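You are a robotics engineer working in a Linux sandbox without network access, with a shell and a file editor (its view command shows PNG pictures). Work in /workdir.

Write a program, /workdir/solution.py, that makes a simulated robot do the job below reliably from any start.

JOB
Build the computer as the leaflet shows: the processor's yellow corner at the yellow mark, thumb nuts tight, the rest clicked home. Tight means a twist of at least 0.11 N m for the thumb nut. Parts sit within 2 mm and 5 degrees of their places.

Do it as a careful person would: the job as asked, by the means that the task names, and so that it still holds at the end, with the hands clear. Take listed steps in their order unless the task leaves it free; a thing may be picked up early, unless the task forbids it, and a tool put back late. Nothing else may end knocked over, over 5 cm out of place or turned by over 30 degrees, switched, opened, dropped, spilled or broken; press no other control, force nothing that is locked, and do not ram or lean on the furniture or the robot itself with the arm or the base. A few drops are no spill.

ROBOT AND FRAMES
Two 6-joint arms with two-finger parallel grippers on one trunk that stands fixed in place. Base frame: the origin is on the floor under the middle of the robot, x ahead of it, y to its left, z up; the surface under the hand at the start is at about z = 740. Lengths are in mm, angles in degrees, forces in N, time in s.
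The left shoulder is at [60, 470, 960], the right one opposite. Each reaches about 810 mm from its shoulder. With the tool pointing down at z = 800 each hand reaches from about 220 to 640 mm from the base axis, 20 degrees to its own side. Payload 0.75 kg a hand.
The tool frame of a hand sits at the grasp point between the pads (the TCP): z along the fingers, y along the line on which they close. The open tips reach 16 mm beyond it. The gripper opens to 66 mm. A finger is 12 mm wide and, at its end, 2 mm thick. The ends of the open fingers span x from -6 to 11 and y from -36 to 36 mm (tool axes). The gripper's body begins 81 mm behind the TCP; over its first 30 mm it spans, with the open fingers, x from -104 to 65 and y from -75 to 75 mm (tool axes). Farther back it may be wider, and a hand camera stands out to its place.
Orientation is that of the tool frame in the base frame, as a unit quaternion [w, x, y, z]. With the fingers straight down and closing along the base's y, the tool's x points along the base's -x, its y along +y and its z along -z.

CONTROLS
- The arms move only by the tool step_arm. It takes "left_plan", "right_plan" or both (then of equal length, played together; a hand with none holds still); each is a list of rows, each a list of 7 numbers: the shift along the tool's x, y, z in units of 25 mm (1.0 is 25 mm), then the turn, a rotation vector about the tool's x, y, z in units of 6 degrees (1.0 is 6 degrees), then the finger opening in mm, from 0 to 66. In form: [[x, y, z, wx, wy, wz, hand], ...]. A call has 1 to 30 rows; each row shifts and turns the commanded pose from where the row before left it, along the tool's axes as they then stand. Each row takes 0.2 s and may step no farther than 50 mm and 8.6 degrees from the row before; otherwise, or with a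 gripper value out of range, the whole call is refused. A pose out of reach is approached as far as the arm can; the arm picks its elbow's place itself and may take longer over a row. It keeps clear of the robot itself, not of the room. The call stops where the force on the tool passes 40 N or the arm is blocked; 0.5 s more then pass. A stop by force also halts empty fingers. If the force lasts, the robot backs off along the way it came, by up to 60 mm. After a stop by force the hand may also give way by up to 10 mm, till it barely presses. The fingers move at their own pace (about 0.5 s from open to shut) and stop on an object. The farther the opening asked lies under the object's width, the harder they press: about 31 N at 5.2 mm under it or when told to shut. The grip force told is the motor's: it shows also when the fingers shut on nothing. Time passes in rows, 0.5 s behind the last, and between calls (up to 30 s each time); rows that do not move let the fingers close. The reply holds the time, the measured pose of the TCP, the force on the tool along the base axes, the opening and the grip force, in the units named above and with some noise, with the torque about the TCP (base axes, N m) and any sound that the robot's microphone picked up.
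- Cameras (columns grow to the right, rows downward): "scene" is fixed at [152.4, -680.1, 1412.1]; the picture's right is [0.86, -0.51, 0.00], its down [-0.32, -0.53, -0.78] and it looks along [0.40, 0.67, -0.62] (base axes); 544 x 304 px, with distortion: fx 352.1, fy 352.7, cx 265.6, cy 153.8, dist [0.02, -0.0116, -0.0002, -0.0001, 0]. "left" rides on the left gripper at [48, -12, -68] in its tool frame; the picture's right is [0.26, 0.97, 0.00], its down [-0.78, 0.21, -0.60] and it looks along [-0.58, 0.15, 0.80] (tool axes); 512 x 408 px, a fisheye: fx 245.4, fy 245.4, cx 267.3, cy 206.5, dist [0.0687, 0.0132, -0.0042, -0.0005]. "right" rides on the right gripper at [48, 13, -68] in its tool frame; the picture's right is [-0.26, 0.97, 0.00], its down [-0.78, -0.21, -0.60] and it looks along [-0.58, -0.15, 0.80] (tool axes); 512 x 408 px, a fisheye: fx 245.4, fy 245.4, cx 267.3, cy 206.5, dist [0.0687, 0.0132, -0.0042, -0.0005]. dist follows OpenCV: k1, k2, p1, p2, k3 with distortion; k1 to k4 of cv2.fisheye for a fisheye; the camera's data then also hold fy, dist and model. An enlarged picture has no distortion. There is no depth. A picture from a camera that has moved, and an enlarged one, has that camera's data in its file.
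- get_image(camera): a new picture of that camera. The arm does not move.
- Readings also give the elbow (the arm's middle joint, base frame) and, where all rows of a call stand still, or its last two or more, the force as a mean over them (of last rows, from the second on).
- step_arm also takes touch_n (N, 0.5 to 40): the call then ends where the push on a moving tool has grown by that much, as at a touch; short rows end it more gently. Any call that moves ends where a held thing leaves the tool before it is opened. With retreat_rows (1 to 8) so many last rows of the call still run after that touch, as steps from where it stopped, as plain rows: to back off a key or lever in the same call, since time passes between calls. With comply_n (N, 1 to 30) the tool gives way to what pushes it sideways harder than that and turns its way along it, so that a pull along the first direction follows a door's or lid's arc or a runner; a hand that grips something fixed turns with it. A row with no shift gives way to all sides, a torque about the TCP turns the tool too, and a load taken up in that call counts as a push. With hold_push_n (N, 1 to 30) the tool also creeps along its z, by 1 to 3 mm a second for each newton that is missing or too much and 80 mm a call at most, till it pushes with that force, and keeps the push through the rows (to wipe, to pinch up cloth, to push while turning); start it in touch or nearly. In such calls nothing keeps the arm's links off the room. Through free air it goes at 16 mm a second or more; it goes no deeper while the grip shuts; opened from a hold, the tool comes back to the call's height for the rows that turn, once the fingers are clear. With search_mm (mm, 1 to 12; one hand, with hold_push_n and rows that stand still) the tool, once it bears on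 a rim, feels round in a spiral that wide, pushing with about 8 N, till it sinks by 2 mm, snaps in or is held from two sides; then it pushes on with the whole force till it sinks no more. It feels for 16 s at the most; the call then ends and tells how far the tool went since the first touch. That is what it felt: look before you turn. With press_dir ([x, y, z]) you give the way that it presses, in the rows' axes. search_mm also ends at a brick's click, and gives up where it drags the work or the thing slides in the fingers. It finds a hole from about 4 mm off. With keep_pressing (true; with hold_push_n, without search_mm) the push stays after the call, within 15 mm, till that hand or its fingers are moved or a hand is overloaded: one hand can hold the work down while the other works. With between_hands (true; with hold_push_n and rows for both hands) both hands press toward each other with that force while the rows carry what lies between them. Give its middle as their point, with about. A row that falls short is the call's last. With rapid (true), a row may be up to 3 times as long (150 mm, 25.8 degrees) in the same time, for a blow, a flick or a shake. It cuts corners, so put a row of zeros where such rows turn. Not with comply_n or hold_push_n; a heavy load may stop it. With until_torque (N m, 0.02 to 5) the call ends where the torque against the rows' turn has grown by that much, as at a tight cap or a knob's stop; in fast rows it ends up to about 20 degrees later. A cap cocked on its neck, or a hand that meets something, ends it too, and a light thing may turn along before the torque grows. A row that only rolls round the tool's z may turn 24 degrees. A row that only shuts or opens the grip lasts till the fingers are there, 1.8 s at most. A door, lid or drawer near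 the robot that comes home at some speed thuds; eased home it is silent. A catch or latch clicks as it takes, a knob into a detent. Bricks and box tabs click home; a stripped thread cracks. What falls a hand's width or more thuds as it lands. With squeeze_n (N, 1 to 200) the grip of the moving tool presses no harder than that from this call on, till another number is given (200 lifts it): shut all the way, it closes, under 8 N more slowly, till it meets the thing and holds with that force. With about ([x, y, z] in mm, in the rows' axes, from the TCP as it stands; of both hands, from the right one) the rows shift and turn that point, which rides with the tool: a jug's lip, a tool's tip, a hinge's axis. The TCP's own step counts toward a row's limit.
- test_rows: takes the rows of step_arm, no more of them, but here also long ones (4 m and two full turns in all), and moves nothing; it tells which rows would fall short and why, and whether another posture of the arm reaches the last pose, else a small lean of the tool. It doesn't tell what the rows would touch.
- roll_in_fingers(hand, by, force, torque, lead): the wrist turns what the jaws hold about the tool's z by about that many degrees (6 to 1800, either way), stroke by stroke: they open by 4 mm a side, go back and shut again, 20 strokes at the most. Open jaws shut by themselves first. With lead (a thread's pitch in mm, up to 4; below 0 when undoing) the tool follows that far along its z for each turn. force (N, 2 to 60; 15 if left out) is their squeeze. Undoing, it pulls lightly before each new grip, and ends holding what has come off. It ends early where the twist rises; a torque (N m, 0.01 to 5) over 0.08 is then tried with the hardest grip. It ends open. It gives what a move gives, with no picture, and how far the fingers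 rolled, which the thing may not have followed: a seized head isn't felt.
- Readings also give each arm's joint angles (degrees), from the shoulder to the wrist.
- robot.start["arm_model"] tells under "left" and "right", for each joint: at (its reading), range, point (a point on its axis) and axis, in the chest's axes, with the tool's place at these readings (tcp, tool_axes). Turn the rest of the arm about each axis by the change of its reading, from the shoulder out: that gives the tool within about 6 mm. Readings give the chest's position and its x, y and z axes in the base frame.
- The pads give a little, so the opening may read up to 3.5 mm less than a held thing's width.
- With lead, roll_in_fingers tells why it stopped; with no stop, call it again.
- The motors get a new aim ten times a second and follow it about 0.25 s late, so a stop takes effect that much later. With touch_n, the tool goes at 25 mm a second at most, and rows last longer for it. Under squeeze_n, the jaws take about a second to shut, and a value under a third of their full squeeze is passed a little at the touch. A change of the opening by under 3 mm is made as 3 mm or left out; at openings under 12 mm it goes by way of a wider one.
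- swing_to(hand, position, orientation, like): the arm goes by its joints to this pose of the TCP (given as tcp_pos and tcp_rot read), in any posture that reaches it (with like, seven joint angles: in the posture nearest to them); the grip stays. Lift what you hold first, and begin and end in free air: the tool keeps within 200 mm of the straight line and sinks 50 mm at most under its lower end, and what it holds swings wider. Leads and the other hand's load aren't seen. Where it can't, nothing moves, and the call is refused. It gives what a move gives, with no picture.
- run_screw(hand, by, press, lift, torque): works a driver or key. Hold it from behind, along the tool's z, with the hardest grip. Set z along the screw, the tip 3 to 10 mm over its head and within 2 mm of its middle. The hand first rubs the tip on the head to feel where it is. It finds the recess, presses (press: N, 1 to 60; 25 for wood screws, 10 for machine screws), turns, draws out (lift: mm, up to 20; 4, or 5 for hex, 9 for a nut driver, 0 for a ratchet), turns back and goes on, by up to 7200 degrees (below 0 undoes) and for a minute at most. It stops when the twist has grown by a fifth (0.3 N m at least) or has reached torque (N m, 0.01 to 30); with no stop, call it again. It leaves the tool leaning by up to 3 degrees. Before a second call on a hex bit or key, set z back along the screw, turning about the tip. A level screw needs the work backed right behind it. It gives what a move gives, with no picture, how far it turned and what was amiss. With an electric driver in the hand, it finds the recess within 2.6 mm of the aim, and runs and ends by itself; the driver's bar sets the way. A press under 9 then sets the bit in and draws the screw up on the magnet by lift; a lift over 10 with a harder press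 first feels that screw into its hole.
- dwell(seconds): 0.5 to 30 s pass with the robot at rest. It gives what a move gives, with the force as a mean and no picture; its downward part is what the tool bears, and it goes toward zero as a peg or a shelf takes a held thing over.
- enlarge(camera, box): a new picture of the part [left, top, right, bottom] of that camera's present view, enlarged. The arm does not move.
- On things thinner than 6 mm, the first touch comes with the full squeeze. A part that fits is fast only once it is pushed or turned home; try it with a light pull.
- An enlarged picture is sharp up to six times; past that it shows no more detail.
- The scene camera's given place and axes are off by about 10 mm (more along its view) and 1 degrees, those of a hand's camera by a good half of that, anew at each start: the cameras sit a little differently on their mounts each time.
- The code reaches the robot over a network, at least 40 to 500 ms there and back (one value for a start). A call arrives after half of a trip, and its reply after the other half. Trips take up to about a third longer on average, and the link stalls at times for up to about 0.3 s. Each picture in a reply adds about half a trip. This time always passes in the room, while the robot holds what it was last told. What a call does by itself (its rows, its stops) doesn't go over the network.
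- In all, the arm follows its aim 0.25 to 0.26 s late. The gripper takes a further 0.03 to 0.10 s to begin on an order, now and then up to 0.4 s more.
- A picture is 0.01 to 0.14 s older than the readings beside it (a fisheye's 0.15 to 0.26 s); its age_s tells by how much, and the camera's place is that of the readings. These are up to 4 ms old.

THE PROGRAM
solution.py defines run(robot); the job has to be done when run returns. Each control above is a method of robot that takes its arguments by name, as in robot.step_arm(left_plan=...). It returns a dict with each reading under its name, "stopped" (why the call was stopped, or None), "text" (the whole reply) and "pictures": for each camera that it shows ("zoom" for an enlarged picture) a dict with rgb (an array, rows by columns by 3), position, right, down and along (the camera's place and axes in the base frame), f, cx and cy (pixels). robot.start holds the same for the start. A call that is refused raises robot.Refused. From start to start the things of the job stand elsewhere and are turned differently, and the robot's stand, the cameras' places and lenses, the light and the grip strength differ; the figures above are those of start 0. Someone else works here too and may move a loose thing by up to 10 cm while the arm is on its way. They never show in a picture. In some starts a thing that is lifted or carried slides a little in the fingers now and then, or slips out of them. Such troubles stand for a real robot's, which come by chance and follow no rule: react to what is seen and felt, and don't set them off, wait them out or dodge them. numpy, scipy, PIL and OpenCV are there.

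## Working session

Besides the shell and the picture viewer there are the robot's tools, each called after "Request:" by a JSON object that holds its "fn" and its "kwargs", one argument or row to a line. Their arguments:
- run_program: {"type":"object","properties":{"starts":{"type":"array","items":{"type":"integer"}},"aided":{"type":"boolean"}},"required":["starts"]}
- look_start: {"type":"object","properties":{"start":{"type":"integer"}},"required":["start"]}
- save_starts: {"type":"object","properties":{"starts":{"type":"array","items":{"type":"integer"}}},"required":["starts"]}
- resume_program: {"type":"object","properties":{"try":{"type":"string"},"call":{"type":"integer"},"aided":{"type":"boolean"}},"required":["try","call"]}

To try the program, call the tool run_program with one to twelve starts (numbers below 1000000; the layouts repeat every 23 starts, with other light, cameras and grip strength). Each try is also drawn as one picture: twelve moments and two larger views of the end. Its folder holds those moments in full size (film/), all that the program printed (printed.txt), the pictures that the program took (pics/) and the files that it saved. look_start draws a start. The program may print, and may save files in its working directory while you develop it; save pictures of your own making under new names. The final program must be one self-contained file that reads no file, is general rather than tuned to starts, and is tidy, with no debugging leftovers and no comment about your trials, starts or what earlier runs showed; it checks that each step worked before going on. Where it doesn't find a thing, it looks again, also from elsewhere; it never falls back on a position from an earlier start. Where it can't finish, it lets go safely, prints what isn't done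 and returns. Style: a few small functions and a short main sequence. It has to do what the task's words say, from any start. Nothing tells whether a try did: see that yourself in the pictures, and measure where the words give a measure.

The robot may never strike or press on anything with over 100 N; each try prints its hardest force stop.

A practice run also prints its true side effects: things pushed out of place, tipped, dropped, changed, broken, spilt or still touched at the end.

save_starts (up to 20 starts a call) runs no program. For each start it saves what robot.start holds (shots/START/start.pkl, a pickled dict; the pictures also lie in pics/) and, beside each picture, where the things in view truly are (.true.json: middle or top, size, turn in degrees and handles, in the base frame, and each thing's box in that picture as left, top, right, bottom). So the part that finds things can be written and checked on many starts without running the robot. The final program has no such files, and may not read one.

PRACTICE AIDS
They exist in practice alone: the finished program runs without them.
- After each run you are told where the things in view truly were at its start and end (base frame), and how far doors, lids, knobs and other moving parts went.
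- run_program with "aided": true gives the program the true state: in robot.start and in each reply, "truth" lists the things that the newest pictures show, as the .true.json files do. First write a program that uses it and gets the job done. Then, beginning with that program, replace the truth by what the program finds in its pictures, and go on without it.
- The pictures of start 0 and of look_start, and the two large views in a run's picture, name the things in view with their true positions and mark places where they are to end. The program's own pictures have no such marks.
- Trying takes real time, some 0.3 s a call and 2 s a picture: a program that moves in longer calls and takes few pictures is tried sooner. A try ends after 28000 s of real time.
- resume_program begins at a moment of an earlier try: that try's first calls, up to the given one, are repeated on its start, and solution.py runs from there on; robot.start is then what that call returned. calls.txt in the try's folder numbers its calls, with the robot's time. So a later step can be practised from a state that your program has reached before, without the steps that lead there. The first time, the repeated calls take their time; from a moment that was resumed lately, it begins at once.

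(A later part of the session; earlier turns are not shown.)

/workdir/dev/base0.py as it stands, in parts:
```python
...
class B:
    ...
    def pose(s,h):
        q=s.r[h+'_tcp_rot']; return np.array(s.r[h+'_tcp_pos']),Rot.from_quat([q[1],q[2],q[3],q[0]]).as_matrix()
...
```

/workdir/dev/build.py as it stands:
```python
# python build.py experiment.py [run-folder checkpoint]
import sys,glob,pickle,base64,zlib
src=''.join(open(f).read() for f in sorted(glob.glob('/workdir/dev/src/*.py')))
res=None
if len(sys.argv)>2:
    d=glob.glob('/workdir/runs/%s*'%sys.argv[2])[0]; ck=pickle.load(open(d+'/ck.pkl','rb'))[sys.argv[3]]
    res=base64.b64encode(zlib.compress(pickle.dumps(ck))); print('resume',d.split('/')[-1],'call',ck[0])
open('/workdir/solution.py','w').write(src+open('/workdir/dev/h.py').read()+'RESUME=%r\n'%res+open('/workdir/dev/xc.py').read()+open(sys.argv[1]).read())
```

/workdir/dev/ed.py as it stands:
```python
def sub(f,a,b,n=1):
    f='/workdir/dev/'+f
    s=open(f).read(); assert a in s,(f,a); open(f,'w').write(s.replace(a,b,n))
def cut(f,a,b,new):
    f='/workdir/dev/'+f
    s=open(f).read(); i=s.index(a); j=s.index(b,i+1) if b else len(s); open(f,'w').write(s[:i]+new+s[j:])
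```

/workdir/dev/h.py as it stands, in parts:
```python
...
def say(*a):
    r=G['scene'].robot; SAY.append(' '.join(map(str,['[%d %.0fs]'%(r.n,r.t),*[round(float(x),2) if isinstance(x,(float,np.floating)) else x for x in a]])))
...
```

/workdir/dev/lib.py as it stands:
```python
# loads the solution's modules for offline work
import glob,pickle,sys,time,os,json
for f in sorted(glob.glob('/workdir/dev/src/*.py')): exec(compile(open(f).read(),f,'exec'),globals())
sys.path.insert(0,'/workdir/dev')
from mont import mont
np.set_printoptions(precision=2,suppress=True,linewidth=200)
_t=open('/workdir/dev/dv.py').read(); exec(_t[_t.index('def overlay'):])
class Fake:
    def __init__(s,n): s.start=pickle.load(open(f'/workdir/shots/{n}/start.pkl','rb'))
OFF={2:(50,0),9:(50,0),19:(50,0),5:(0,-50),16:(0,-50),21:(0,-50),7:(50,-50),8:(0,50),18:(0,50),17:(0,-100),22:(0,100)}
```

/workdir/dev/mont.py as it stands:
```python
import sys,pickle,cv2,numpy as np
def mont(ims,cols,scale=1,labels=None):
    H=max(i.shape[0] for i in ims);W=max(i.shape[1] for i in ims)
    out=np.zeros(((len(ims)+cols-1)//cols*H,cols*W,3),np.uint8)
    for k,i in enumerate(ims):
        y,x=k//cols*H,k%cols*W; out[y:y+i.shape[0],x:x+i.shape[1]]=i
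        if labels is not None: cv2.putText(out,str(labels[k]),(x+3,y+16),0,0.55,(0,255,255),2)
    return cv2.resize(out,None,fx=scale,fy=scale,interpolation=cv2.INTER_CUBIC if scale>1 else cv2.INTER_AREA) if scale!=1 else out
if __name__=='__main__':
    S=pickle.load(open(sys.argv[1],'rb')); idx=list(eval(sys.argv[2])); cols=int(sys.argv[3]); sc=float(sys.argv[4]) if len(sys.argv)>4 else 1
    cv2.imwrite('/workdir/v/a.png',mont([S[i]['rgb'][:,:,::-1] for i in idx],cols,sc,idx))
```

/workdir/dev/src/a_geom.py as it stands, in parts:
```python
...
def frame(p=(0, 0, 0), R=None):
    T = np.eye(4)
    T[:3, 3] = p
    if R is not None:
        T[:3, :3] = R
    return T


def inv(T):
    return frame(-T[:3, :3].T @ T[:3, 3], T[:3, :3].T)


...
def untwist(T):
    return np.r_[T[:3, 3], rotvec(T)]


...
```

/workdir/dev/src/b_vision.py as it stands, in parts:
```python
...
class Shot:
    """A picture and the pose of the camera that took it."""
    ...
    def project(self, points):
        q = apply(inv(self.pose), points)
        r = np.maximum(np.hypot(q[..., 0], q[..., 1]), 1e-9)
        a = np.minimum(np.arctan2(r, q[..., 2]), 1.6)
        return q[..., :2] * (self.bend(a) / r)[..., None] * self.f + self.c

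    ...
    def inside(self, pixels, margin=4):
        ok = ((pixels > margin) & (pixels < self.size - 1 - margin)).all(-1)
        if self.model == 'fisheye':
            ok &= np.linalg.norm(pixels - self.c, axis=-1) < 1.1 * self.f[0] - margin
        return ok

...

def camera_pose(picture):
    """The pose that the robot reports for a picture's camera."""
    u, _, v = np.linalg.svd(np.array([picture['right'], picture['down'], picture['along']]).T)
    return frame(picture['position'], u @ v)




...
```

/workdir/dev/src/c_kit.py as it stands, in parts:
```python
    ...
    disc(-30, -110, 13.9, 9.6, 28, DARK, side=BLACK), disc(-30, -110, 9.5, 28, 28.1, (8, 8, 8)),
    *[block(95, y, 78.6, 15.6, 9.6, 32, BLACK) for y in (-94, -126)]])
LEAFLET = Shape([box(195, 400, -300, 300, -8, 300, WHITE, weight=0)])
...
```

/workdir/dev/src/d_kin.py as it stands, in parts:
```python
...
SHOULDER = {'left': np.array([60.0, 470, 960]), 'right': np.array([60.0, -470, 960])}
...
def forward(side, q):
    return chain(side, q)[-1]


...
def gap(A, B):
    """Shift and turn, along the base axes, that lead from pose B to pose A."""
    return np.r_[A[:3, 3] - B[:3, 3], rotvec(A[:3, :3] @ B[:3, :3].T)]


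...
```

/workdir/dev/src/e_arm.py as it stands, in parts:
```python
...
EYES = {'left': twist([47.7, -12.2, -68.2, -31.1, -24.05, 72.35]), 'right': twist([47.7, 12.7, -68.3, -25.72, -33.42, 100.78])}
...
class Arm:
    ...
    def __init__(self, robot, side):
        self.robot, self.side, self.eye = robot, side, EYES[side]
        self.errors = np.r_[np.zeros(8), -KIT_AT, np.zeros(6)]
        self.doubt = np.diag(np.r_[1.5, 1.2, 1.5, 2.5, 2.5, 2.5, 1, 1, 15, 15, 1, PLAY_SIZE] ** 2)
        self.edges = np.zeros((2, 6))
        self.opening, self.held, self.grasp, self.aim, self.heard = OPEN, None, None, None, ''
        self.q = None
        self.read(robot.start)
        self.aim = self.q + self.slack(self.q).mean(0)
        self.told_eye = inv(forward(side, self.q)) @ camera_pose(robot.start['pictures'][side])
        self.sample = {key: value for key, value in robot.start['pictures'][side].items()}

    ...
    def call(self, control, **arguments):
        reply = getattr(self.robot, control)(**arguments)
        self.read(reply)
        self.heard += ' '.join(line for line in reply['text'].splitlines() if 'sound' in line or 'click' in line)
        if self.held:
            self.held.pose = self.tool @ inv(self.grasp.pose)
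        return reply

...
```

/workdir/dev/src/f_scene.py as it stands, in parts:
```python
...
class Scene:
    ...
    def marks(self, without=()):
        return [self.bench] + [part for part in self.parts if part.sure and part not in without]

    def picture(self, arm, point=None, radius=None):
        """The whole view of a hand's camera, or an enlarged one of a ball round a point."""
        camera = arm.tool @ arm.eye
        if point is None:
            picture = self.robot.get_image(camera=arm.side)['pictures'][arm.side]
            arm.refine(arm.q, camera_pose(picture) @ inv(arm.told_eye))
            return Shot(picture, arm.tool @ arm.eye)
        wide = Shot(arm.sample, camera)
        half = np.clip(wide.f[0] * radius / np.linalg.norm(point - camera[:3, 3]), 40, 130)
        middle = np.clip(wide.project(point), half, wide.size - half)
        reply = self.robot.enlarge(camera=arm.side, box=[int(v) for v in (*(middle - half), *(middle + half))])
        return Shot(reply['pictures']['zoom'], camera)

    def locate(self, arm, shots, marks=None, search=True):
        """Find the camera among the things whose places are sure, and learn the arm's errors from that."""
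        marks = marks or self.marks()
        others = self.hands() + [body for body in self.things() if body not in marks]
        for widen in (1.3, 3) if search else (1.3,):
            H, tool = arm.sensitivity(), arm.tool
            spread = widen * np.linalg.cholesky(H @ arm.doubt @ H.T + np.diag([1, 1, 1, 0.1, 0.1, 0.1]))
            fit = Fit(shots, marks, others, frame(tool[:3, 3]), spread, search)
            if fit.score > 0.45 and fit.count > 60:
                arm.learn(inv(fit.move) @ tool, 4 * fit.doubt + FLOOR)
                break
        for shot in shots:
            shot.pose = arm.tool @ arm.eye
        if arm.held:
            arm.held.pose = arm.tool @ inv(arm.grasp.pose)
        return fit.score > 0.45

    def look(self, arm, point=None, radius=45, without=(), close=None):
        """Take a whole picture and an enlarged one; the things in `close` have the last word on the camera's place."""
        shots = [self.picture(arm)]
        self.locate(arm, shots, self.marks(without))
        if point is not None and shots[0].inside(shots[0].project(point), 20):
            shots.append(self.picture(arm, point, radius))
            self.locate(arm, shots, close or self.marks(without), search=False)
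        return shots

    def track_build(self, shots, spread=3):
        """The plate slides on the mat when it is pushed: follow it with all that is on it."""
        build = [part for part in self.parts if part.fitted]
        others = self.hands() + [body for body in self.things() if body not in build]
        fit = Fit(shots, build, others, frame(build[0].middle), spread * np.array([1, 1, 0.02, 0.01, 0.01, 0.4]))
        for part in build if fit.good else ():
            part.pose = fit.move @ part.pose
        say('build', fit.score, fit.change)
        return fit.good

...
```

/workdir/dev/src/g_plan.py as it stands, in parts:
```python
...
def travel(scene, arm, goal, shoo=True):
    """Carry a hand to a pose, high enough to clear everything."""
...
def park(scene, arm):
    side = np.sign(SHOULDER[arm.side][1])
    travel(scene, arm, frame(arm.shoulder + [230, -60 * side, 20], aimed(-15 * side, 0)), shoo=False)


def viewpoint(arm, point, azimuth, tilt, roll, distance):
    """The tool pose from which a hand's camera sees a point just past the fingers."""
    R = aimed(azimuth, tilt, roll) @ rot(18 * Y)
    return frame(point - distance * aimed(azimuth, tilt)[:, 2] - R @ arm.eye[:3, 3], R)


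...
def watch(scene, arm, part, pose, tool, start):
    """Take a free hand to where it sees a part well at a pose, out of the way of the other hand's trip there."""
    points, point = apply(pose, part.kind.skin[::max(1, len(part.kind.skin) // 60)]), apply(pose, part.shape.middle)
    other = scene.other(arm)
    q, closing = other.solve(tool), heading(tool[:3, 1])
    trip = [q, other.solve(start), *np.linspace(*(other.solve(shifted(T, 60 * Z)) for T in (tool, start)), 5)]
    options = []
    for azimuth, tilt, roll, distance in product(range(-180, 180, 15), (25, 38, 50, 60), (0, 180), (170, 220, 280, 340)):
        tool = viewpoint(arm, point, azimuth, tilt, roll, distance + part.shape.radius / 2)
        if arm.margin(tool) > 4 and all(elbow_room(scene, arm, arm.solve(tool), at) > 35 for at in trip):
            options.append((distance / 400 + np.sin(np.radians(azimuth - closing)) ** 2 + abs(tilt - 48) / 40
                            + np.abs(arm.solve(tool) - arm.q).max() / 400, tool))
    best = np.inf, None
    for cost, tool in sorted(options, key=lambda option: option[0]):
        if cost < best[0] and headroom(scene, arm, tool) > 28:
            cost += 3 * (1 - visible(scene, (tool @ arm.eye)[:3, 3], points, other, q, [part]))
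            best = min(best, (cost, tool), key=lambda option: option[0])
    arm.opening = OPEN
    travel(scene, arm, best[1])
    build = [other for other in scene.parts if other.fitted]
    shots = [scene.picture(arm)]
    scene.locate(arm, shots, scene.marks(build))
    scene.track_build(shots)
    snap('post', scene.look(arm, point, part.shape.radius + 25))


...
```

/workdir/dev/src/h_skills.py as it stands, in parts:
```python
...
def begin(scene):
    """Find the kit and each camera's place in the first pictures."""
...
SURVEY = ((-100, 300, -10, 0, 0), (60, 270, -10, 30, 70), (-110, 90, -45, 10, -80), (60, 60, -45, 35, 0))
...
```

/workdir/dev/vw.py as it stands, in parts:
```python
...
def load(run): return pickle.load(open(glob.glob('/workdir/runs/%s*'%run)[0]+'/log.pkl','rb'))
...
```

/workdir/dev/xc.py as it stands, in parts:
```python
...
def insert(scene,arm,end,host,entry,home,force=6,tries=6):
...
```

View /workdir/v/a.png

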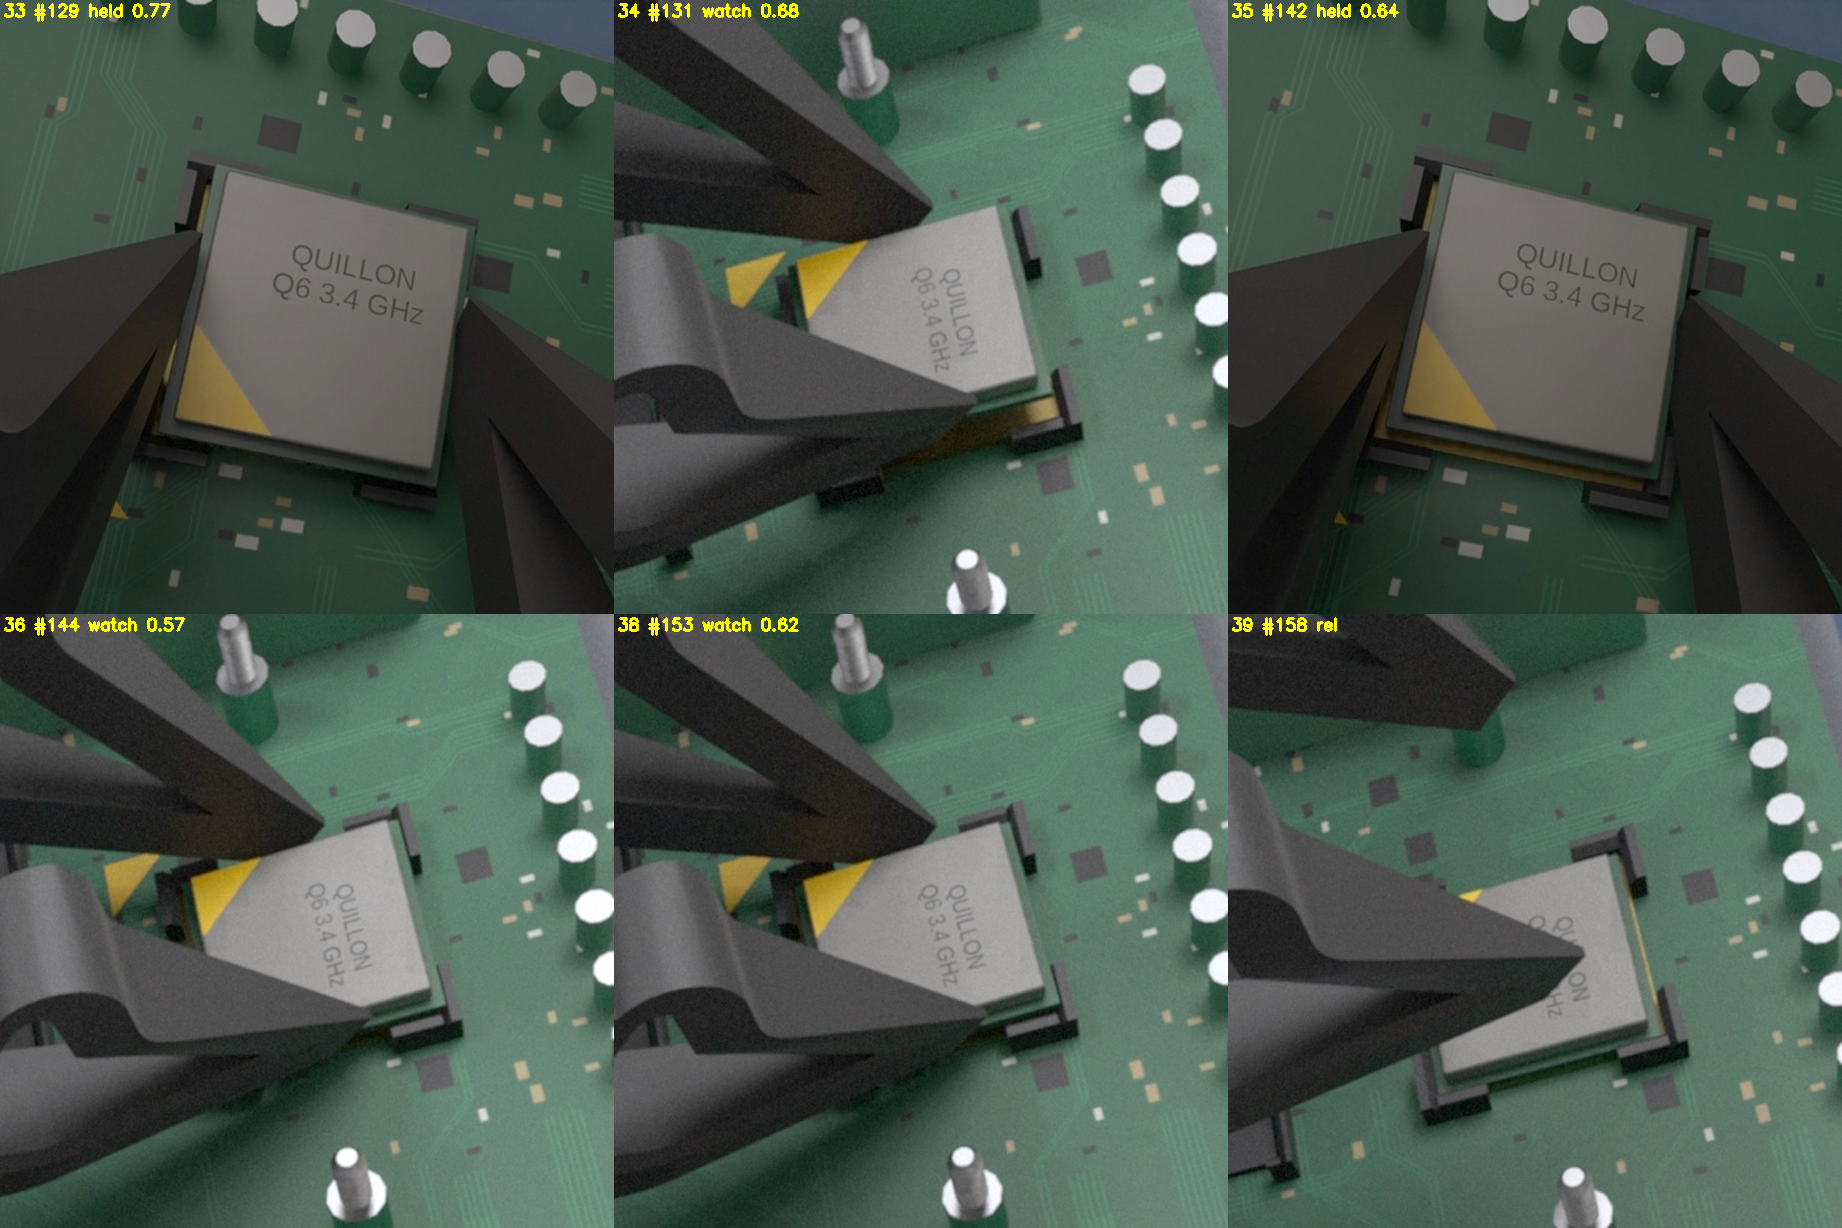

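```bash
cd /workdir/dev; grep -A12 "checkpoint over2" ../runs/035_start52/say.txt | cut -c1-100; grep -A18 "checkpoint over3" ../runs/035_start52/say.txt | cut -c1-100;  grep -A14 "checkpoint over11" ../runs/035_start75/say.txt | cut -c1-100; python vw.py 035_start75 | tr ';' '\n' | tail -32 | tr '\n' ';'; sed -n 14,200p ../runs/035_start75/say.txt | awk '/checkpoint board/{exit} 1' | grep -v "lower\|settled" | cut -c1-150
```

```text
[132 231s] checkpoint over2
[133 232s]   lower [-0.45  0.8   4.36] [-1.5  2.3  0.4]
[134 234s]   lower [-0.95  0.16  3.55] [-2.8  2.5  0.7]
[135 235s]   lower [ 0.8  -0.03  3.36] [ 1.1 -1.4  0.7]
[136 236s]   lower [0.44 0.72 3.39] [0.5 0.5 0.2]
[137 237s]   lower [0.55 1.14 2.36] [-3.7  5.   2.2]
[138 238s]   lower [2.15 0.98 2.09] [-3.2  4.1  3.6]
[139 240s]   lower [2.25 0.92 2.09] [-4.   4.3  5.3]
[140 241s]   lower [2.26 0.81 2.12] [-3.6  5.   4.9]
[144 241s] sight True True [ 1.29 -0.92  2.43  0.23 -1.2   0.56] [ 1.33 -0.81  2.8   0.45 -0.72  0.4
[145 247s] press 6 [ 2.38  1.19  2.58  0.49 -0.69  1.06] [-2.7  3.9 11. ] 36.5 65.72
[146 249s] press 12 [ 2.29  1.14  2.21  0.31 -0.68  1.27] [ 0.6  1.1 15.6] 36.5 65.78
[147 251s] press 18 [ 2.12  1.06  1.92  0.22 -0.58  1.46] [ 0.9  1.5 20.3] 36.5 65.89
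[211 358s] checkpoint over3
[212 359s]   lower [-0.9  -0.27 13.87] [ 5.5 -3.4 -5.5]
[213 360s]   lower [-0.29 -0.99 13.99] [ 5.  -2.4 -4.9]
[214 361s]   lower [-2.04 -0.7  11.85] [ 3.2 -3.1 -3.9]
[215 362s]   lower [-2.01 -0.9  11.24] [ 3.4 -1.  -1.5]
[216 364s]   lower [-1.98  0.25 11.13] [-0.7  0.9 -2.8]
[217 365s]   lower [-0.21 -0.27 10.55] [ 3.6 -1.2 -2.5]
[218 366s]   lower [-0.24  0.13 10.31] [-0.5  0.7 -1.7]
[219 367s]   lower [ 0.93 -0.3  10.11] [-1.3  0.3 -2.2]
[220 368s]   lower [0.33 0.37 7.03] [ 6.2 -1.8 -1.8]
[221 370s]   lower [0.42 0.57 6.34] [-1.7  1.9 -1.3]
[222 371s]   lower [0.27 0.69 2.3 ] [-3.4  2.5 -1.2]
[223 372s]   lower [ 0.58 -0.37  1.25] [-4.8  2.7  0.5]
[224 373s]   lower [ 0.86 -0.6   1.04] [-4.8  3.6  1.1]
[225 374s]   lower [ 0.94 -0.6   1.03] [-0.8  1.5 -1. ]
[226 375s]   lower [ 0.94 -0.65  1.03] [ 4.1 -0.7  0.6]
[230 375s] sight True True [-0.07 -0.8   1.5   0.9  -0.85  0.91] [-0.21 -0.65  1.67  1.   -0.61  0.7
[231 382s] press 6 [ 0.97  1.41  0.44  1.38 -0.57  0.77] [-2.5  1.4  7.1] 52.1 64.85
[235 382s] sight True True [-0.28 -0.63  0.43 -0.36 -0.78  0.81] [-0.36 -0.59  0.4  -0.3  -0.7   0.7
[311 373s] checkpoint over11
[312 374s]   lower [ 1.17  0.01 12.63] [ 2.9  2.2 -1.3]
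[313 375s]   lower [-0.45 -0.77  6.73] [ 3.1  2.2 -1.7]
[314 376s]   lower [-0.19 -0.4   7.04] [ 1.6  1.  -0.7]
[315 377s]   lower [0.21 0.48 5.29] [4.2 3.6 0.1]
[316 378s]   lower [0.84 0.03 4.31] [ 3.4  2.9 -0.5]
[317 379s]   lower [ 0.82 -0.07  4.14] [2.5 0.3 0.4]
[318 380s]   lower [ 1.07 -0.05  3.89] [2.8 1.4 1.4]
[319 381s]   lower [1.13 0.21 3.25] [3.8 2.5 3.1]
[320 382s]   lower [1.12 0.27 3.42] [3.  2.7 3.5]
[321 383s]   lower [1.05 0.3  3.54] [3.5 2.7 2.9]
[322 384s]   lower [1.12 0.3  3.54] [3.7 2.8 3.7]
[326 384s] sight True True [-0.4   0.98  2.16  1.29  0.89  0.24] [ 0.95  1.07  4.03  1.29 -1.28  0.5
[327 388s] press 6 [ 0.97  0.65  3.04  1.26 -1.1   0.48] [ 0.7  0.7 11.7] 5.8 62.99
[328 390s] press 12 [ 0.88  0.76  2.94  1.36 -1.16  0.59] [ 1.9  1.5 18. ] 5.8 62.77
 45:#194 watch 0.64; 46:#199 rel; 47:#207 post; 48:#211 pick; 49:#214 pick; 50:#220 held 0.45; 51:#225 held 0.63; 52:#227 watch 0.46; 53:#231 held 0.60; 54:#233 watch 0.45; 55:#238 held 0.66; 56:#240 watch 0.46; 57:#252 held 0.64; 58:#254 watch 0.62; 59:#261 held 0.64; 60:#263 watch 0.54; 61:#268 rel; 62:#279 post; 63:#283 pick; 64:#286 pick; 65:#291 held 0.84; 66:#296 held 0.83; 67:#298 watch 0.59; 68:#301 held 0.86; 69:#303 watch 0.75; 70:#308 held 0.85; 71:#310 watch 0.77; 72:#324 held 0.85; 73:#326 watch 0.82; 74:#333 held 0.85; 75:#335 watch 0.56; 76:#340 rel;[39 74s] at grasp True [-0.77 -0.08 -0.35 -0.04  0.48  0.13]
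[40 75s] gripped 23.5 [-0.49  0.03 -0.14 -0.05  0.5   0.19] [-1.4 -0.2  1.3]
[42 78s] lifted True 23.5 [ 0.15  0.24 -0.56  0.14  0.08  0.12] [ 49.49 291.48  32.95  -0.11   0.19   0.2 ] [-0.1 -1.1 -5. ]
[49 84s] sight True True [-3.54 -4.34 25.04 -0.34  0.03 -0.46] [-2.14 -4.09 24.76 -0.07  0.02 -0.43]
[55 90s] sight True True [-0.52 -0.56 17.24  0.06  0.13 -0.12] [ 0.05 -0.53 17.29  0.17  0.06 -0.08]
[71 104s] sight True True [ 0.21  0.2   4.63 -1.26  2.33  0.3 ] [ 0.32  1.46  5.72 -1.08  2.16  0.38]
[77 110s] sight True True [ 1.97 -0.84 23.24 -1.71  2.05  0.48] [ 1.97 -0.06 23.8  -1.51  1.9   0.54]
[85 118s] sight True True [-1.07  0.01 16.74  0.18  0.08 -0.21] [-0.59  0.54 17.05  0.37 -0.13 -0.2 ]
[102 138s] pressed [ 0.02 -0.02  7.96  0.14 -1.11 -1.16] [ 0.  -1.9  9.6]
[106 138s] sight True True [ 0.72 -0.01  6.51  0.69 -2.37 -0.94] [ 0.88  0.74  6.62  0.88 -2.49 -0.85]
[112 144s] sight True True [ 1.11  0.83 15.38  0.98 -2.29 -0.61] [ 1.66  0.61 15.33  1.09 -2.43 -0.63]
[120 151s] sight True True [-0.   -1.16 18.48 -0.16 -0.07 -0.07] [ 0.32 -1.47 17.34  0.01 -0.08 -0.08]
[125 155s] sight True True [ 0.31 -0.81 17.32 -0.05  0.06 -0.16] [ 0.16  0.07 17.95  0.09 -0.   -0.11]
[137 170s] pressed [ 0.45 -0.35 10.88 -0.37 -0.9  -0.14] [ 0.6 -1.5  6.2]
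[141 170s] sight True True [ 0.38 -0.86 11.65 -1.02 -0.77 -0.09] [ 0.78 -0.82 11.06 -0.86 -0.83 -0.06]
[147 176s] sight True True [ 0.73 -0.85 18.71 -0.84 -0.58  0.19] [ 1.09 -1.27 18.34 -0.8  -0.61  0.17]
[155 183s] sight True True [-0.33 -0.32 15.91 -0.02  0.01 -0.07] [-0.33  0.17 15.93  0.12 -0.02  0.  ]
[164 195s] pressed [ 1.33  0.96  5.18 -0.25 -0.09  0.44] [ 3.3 -1.3  2.1]
[168 195s] sight True True [ 0.91  0.15  6.86 -1.07  2.02  0.72] [ 0.96  0.04  6.22 -0.98  2.05  0.78]
[174 202s] sight True True [-0.79 -0.67 20.27 -0.75  2.49  0.31] [-0.27 -0.82 20.54 -0.73  2.37  0.33]
[182 208s] sight True True [-1.19 -0.28 16.28  0.02  0.15  0.09] [-1.42 -0.19 15.5   0.2   0.15  0.11]
[194 219s] sight True True [-0.35  0.33  0.11  0.15  0.36 -0.2 ] [ 0.14  0.46  0.1   0.28  0.18 -0.14]
[199 227s] released 0.64 [45.94 40.85 17.52  0.28  0.12  0.01]
```

```bash
cd /workdir/dev; cat > x6.py <<'E'
def experiment(scene):
    for arm in scene.arms:
        for k in range(3):
            r=arm.call('dwell',seconds=0.5); T=forward(arm.side,arm.q); w,*v=r[arm.side+'_tcp_rot']; T0=frame(r[arm.side+'_tcp_pos'],Rotation.from_quat([*v,w]).as_matrix())
            g=scene.robot.get_image(camera=arm.side); C=camera_pose(g['pictures'][arm.side])
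            say(arm.side,'fk-tcp',gap(T,T0),'cam-fk',gap(C@inv(arm.told_eye),T),list(g)[:30] if k==0 else '',g['pictures'][arm.side]['position'])
E
python build.py x6.py 035_start52 over2
```

```text
resume 035_start52 call 132
```

Request:
{"fn": "resume_program", "kwargs": {
  "try": "035_start52",
  "call": 132
}}

```text
start 52: the program ran to its end; ended at 244 s after 12 calls; force stops 0; side effects: pc cpu is still touched; picture: runs/036_start52/film.png
truly, at the start (base frame, mm): green motherboard middle [550.0, 270.0, 775.0], turned -90.0 degrees; processor middle [385.0, 190.0, 760.0], turned -90.0 degrees; copper cooler middle [385.0, 310.0, 766.0], turned -90.0 degrees; thumb nut middle [380.0, 115.0, 769.0], turned -90.0 degrees; thumb nut middle [380.0, 63.0, 769.0], turned -90.0 degrees; thumb nut middle [380.0, 11.0, 769.0], turned -90.0 degrees; thumb nut middle [318.0, -50.0, 753.0], turned -169.0 degrees; cooler fan middle [380.0, -110.0, 755.0], turned -90.0 degrees; purple heat sink middle [365.0, -205.0, 755.0], turned -90.0 degrees; memory stick middle [590.0, -215.0, 768.0], turned -90.0 degrees; memory stick middle [590.0, -260.0, 768.0], turned -90.0 degrees; graphics card middle [480.0, -338.0, 787.0], turned -90.0 degrees; sound card middle [415.0, -341.0, 780.0], turned -90.0 degrees; teal drive middle [610.0, -320.0, 798.0], turned -90.0 degrees; teal drive middle [610.0, -380.0, 798.0], turned -90.0 degrees; green power button middle [360.0, -310.0, 761.0], turned -90.0 degrees
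truly, at the end (base frame, mm): green motherboard middle [545.0, 20.0, 781.0], turned -90.0 degrees; processor middle [588.0, 32.0, 780.0], turned -90.0 degrees; copper cooler middle [385.0, 310.0, 766.0], turned -90.0 degrees; thumb nut middle [380.0, 115.0, 769.0], turned -90.0 degrees; thumb nut middle [380.0, 63.0, 769.0], turned -90.0 degrees; thumb nut middle [380.0, 11.0, 769.0], turned -90.0 degrees; thumb nut middle [317.0, -49.0, 753.0], turned 137.0 degrees; purple heat sink middle [365.0, -205.0, 755.0], turned -90.0 degrees; memory stick middle [590.0, -215.0, 768.0], turned -90.0 degrees; memory stick middle [590.0, -260.0, 768.0], turned -90.0 degrees; graphics card middle [480.0, -338.0, 787.0], turned -90.0 degrees; sound card middle [415.0, -341.0, 780.0], turned -90.0 degrees; teal drive middle [610.0, -320.0, 798.0], turned -90.0 degrees; teal drive middle [610.0, -380.0, 798.0], turned -90.0 degrees; green power button middle [360.0, -310.0, 761.0], turned -90.0 degrees; computer frame middle [545.0, -20.0, 764.0], turned -90.0 degrees
```

```bash
cd /workdir/runs; cat 036*/say.txt | cut -c1-420
```

```text
[134 233s] left fk-tcp [ 0.06 -0.05 -0.03  0.1  -0.01  0.1 ] cam-fk [-0.69 -2.1  -0.26 -0.24  0.06 -0.15] ['stopped', 'text', 'taken', 'pictures'] [559.4  42.1 870.6]
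[136 235s] left fk-tcp [ 0.06 -0.07 -0.02  0.06  0.01  0.14] cam-fk [-0.78 -2.09 -0.36 -0.2   0.02 -0.18]  [559.5  42.2 870.5]
[138 237s] left fk-tcp [ 0.05 -0.04 -0.03  0.03  0.01 -0.01] cam-fk [-0.77 -2.11 -0.35 -0.24  0.02 -0.16]  [559.7  42.3 870.4]
[140 239s] right fk-tcp [ 0.08  0.05 -0.02  0.04  0.01  0.1 ] cam-fk [ 0.38  0.09  0.12 -0.11 -0.07 -0.1 ] ['stopped', 'text', 'taken', 'pictures'] [ 598.  -171.2 1013.7]
[142 241s] right fk-tcp [ 0.05  0.05 -0.02  0.06 -0.03 -0.06] cam-fk [ 0.4   0.09  0.22 -0.09 -0.13 -0.1 ]  [ 598.  -171.2 1013.7]
[144 243s] right fk-tcp [ 0.07  0.05 -0.02  0.02  0.06  0.06] cam-fk [ 0.28  0.1   0.12 -0.1  -0.11 -0.07]  [ 598.  -171.2 1013.6]
[144 243s] end
```

```bash
cd /workdir/dev; cat > x6.py <<'E'
def experiment(scene):
    rec=[]
    for arm in scene.arms: rec.append((arm.side,forward(arm.side,arm.q),camera_pose(arm.sample)))
    begin(scene)
    for arm in scene.arms:
        side = np.sign(SHOULDER[arm.side][1])
        for k,(x, y, azimuth, tilt, roll) in enumerate(((0,0,0,0,0),)+SURVEY+((0,0,-45,50,160),)):
            if k: travel(scene, arm, viewpoint(arm, np.array([x, y * side, 0]), azimuth * side, tilt, roll * side, 300))
            r=arm.call('dwell',seconds=2.5)
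            g=scene.robot.get_image(camera=arm.side)
            rec.append((arm.side,forward(arm.side,arm.q),camera_pose(g['pictures'][arm.side])))
        park(scene,arm)
    pickle.dump(rec,open('rec.pkl','wb'))
E
python build.py x6.py; cat > t30.py <<'E'
from lib import *
for d in sorted(glob.glob('/workdir/runs/037*')):
    rec=pickle.load(open(d+'/rec.pkl','rb'))
    for side in ('left','right'):
        print(d[-8:],side)
        for s,T,C in rec:
            if s==side: print('  ',untwist(inv(T)@C),' base:',gap(C,T@EYES[side]))
E
```

```text
(no output)
```

Request:
{"fn": "run_program", "kwargs": {
  "starts": [52,75]
}}

```text
start 52: the program ran to its end; ended at 145 s after 51 calls; force stops 0; side effects: none; picture: runs/037_start52/film.png
truly, at the start (base frame, mm): green motherboard middle [550.0, 270.0, 775.0], turned -90.0 degrees; processor middle [385.0, 190.0, 760.0], turned -90.0 degrees; copper cooler middle [385.0, 310.0, 766.0], turned -90.0 degrees; thumb nut middle [380.0, 115.0, 769.0], turned -90.0 degrees; thumb nut middle [380.0, 63.0, 769.0], turned -90.0 degrees; thumb nut middle [380.0, 11.0, 769.0], turned -90.0 degrees; thumb nut middle [318.0, -50.0, 753.0], turned -169.0 degrees; cooler fan middle [380.0, -110.0, 755.0], turned -90.0 degrees; purple heat sink middle [365.0, -205.0, 755.0], turned -90.0 degrees; memory stick middle [590.0, -215.0, 768.0], turned -90.0 degrees; memory stick middle [590.0, -260.0, 768.0], turned -90.0 degrees; graphics card middle [480.0, -338.0, 787.0], turned -90.0 degrees; sound card middle [415.0, -341.0, 780.0], turned -90.0 degrees; teal drive middle [610.0, -320.0, 798.0], turned -90.0 degrees; teal drive middle [610.0, -380.0, 798.0], turned -90.0 degrees; green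 power button middle [360.0, -310.0, 761.0], turned -90.0 degrees
truly, at the end (base frame, mm): green motherboard middle [550.0, 270.0, 775.0], turned -90.0 degrees; processor middle [385.0, 190.0, 760.0], turned -90.0 degrees; copper cooler middle [385.0, 310.0, 766.0], turned -90.0 degrees; thumb nut middle [380.0, 115.0, 769.0], turned -90.0 degrees; thumb nut middle [380.0, 63.0, 769.0], turned -90.0 degrees; thumb nut middle [380.0, 11.0, 769.0], turned -90.0 degrees; thumb nut middle [318.0, -50.0, 753.0], turned -169.0 degrees; cooler fan middle [380.0, -110.0, 755.0], turned -90.0 degrees; purple heat sink middle [365.0, -205.0, 755.0], turned -90.0 degrees; memory stick middle [590.0, -215.0, 768.0], turned -90.0 degrees; memory stick middle [590.0, -260.0, 768.0], turned -90.0 degrees; graphics card middle [480.0, -338.0, 787.0], turned -90.0 degrees; sound card middle [415.0, -341.0, 780.0], turned -90.0 degrees; teal drive middle [610.0, -320.0, 798.0], turned -90.0 degrees; teal drive middle [610.0, -380.0, 798.0], turned -90.0 degrees; green power button middle [360.0, -310.0, 761.0], turned -90.0 degrees

start 75: the program ran to its end; ended at 134 s after 52 calls; force stops 0; side effects: none; picture: runs/037_start75/film.png
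truly, at the start (base frame, mm): green motherboard middle [550.0, 270.0, 775.0], turned -90.0 degrees; processor middle [385.0, 190.0, 760.0], turned -90.0 degrees; copper cooler middle [385.0, 310.0, 766.0], turned -90.0 degrees; thumb nut middle [380.0, 115.0, 769.0], turned -90.0 degrees; thumb nut middle [380.0, 63.0, 769.0], turned -90.0 degrees; thumb nut middle [380.0, 11.0, 769.0], turned -90.0 degrees; thumb nut middle [318.0, -50.0, 753.0], turned -169.0 degrees; cooler fan middle [380.0, -110.0, 755.0], turned -90.0 degrees; purple heat sink middle [365.0, -205.0, 755.0], turned -90.0 degrees; memory stick middle [590.0, -215.0, 768.0], turned -90.0 degrees; memory stick middle [590.0, -260.0, 768.0], turned -90.0 degrees; graphics card middle [480.0, -337.0, 787.0], turned -90.0 degrees; sound card middle [415.0, -341.0, 780.0], turned -90.0 degrees; teal drive middle [610.0, -320.0, 798.0], turned -90.0 degrees; teal drive middle [610.0, -380.0, 798.0], turned -90.0 degrees; green power button middle [360.0, -310.0, 761.0], turned -90.0 degrees
truly, at the end (base frame, mm): green motherboard middle [550.0, 270.0, 775.0], turned -90.0 degrees; processor middle [385.0, 190.0, 760.0], turned -90.0 degrees; copper cooler middle [385.0, 310.0, 766.0], turned -90.0 degrees; thumb nut middle [380.0, 115.0, 769.0], turned -90.0 degrees; thumb nut middle [380.0, 63.0, 769.0], turned -90.0 degrees; thumb nut middle [380.0, 11.0, 769.0], turned -90.0 degrees; thumb nut middle [318.0, -50.0, 753.0], turned -169.0 degrees; cooler fan middle [380.0, -110.0, 755.0], turned -90.0 degrees; memory stick middle [590.0, -215.0, 768.0], turned -90.0 degrees; memory stick middle [590.0, -260.0, 768.0], turned -90.0 degrees; graphics card middle [480.0, -337.0, 787.0],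 turned -90.0 degrees; sound card middle [415.0, -341.0, 780.0], turned -90.0 degrees; teal drive middle [610.0, -320.0, 798.0], turned -90.0 degrees; teal drive middle [610.0, -380.0, 798.0], turned -90.0 degrees; green power button middle [360.0, -310.0, 761.0], turned -90.0 degrees
```

```bash
cd /workdir/dev; python t30.py
```

```text
_start52 left
   [ 48.17 -13.53 -68.28 -31.03 -24.08  72.41]  base: [-0.48 -1.32  0.06 -0.05  0.03 -0.07]
   [ 48.19 -13.53 -68.09 -31.07 -24.07  72.42]  base: [-0.5  -1.32 -0.13 -0.01  0.02 -0.07]
   [ 48.34 -13.65 -67.9  -31.13 -24.1   72.45]  base: [-0.91 -1.34 -0.05 -0.01 -0.04 -0.11]
   [ 46.97 -13.24 -68.58 -31.25 -24.13  72.41]  base: [-0.84 -1.01 -0.2  -0.06 -0.1  -0.13]
   [ 48.53 -12.94 -67.81 -31.07 -23.96  72.41]  base: [-0.28 -1.14  0.02 -0.03  0.08 -0.06]
   [ 47.57 -13.7  -68.02 -31.19 -24.09  72.41]  base: [-0.9  -1.21 -0.08  0.01 -0.11 -0.04]
   [ 47.43 -11.59 -67.85 -31.27 -23.93  72.4 ]  base: [-0.17 -0.71 -0.2  -0.09 -0.   -0.17]
_start52 right
   [ 47.89  12.13 -68.24 -25.66 -33.44 100.87]  base: [-0.19 -0.57 -0.05 -0.02  0.03 -0.1 ]
   [ 47.82  12.45 -68.21 -25.64 -33.46 100.88]  base: [-0.12 -0.25 -0.08 -0.04  0.03 -0.11]
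   [ 47.9   12.4  -68.45 -25.72 -33.47 100.83]  base: [-0.09 -0.34  0.18 -0.03 -0.03 -0.06]
   [ 47.71  12.4  -68.15 -25.59 -33.36 100.79]  base: [ 0.32 -0.11 -0.01 -0.12  0.   -0.05]
   [ 47.64  12.38 -68.67 -25.79 -33.44 100.87]  base: [-0.08 -0.41  0.25 -0.01 -0.04 -0.1 ]
   [ 47.62  12.55 -68.81 -25.64 -33.48 100.84]  base: [ 0.07 -0.18  0.5  -0.05 -0.   -0.09]
   [ 48.03  12.72 -68.31 -25.77 -33.37 100.85]  base: [ 0.16 -0.03  0.29 -0.01  0.03 -0.09]
_start75 left
   [ 47.6  -13.44 -68.23 -31.14 -24.01  72.34]  base: [ 0.09 -1.24  0.01  0.05  0.    0.03]
   [ 47.68 -13.44 -68.23 -31.16 -24.02  72.37]  base: [ 0.01 -1.24  0.01  0.06 -0.01 -0.  ]
   [ 47.78 -14.01 -68.01 -31.14 -24.05  72.4 ]  base: [-0.4  -1.77 -0.12  0.03 -0.02 -0.05]
   [ 46.68 -12.8  -68.64 -31.16 -23.98  72.36]  base: [-0.42 -1.19  0.03  0.03 -0.07  0.02]
   [ 48.7  -13.59 -67.71 -31.12 -24.05  72.35]  base: [-0.05 -1.78  0.1   0.02 -0.   -0.  ]
   [ 46.65 -13.7  -67.93 -31.21 -24.04  72.39]  base: [-0.26 -1.83  0.11  0.04 -0.1   0.01]
   [ 47.5  -11.38 -67.8  -31.17 -24.    72.4 ]  base: [-0.21 -0.91 -0.1  -0.03 -0.02 -0.09]
_start75 right
   [ 47.64  12.34 -68.49 -25.73 -33.37 100.82]  base: [ 0.06 -0.36  0.19  0.05  0.02 -0.02]
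   [ 47.81  12.41 -68.58 -25.79 -33.4  100.79]  base: [-0.11 -0.29  0.29  0.05 -0.03  0.  ]
   [ 47.74  12.07 -68.23 -25.71 -33.39 100.84]  base: [ 0.03 -0.63 -0.1   0.01  0.03 -0.05]
   [ 47.98  12.35 -68.01 -25.71 -33.42 100.8 ]  base: [ 0.33 -0.4  -0.09  0.    0.   -0.02]
   [ 47.7   12.44 -68.47 -25.71 -33.39 100.83]  base: [-0.12 -0.26  0.11  0.03  0.02 -0.04]
   [ 47.47  12.52 -68.54 -25.72 -33.47 100.81]  base: [ 0.24 -0.04  0.29  0.02 -0.02 -0.05]
   [ 48.2   12.92 -68.38 -25.65 -33.43 100.81]  base: [ 0.28 -0.25  0.41  0.06 -0.02  0.  ]
```

```bash
cd /workdir/dev; python - <<'E'
from ed import *
cut('src/f_scene.py','    def picture(','    def locate(','''    def pictures(self, arm, point=None, radius=None):
        """The whole view of a hand's camera at rest, and an enlarged one of a ball round a point."""
        arm.call('dwell', seconds=0.5)
        wide, found = Shot(arm.sample, arm.tool @ arm.eye), []
        if point is not None and wide.inside(wide.project(point), 20):
            half = np.clip(wide.f[0] * radius / np.linalg.norm(point - wide.pose[:3, 3]), 40, 130)
            middle = np.clip(wide.project(point), half, wide.size - half)
            reply = self.robot.enlarge(camera=arm.side, box=[int(v) for v in (*(middle - half), *(middle + half))])
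            found = [reply['pictures']['zoom']]
        found.insert(0, self.robot.get_image(camera=arm.side)['pictures'][arm.side])
        return [Shot(picture, wide.pose) for picture in found]

''')
cut('src/f_scene.py','        shots = [self.picture(arm)]\n        self.locate(arm, shots, self.marks(without))','    def track_build','''        shots = self.pictures(arm, point, radius)
        self.locate(arm, shots[:1], self.marks(without))
        if len(shots) > 1:
            shots[1].pose = shots[0].pose
            self.locate(arm, shots, close or self.marks(without), search=False)
        return shots

''')
sub('src/g_plan.py','shots = [scene.picture(arm)]','shots = scene.pictures(arm)')
sub('src/e_arm.py',"        self.told_eye = inv(forward(side, self.q)) @ camera_pose(robot.start['pictures'][side])\n        self.sample = {key: value for key, value in robot.start['pictures'][side].items()}","        self.sample = robot.start['pictures'][side]")
cut('src/b_vision.py','def camera_pose','def hue','')
sub('src/c_kit.py','for y in (-94, -126)','for y in (-92, -126)')
E
python vw.py 035_start75 '[50,55,56,61,70,71]' 3 1.2 z
```

```text
(no output)
```

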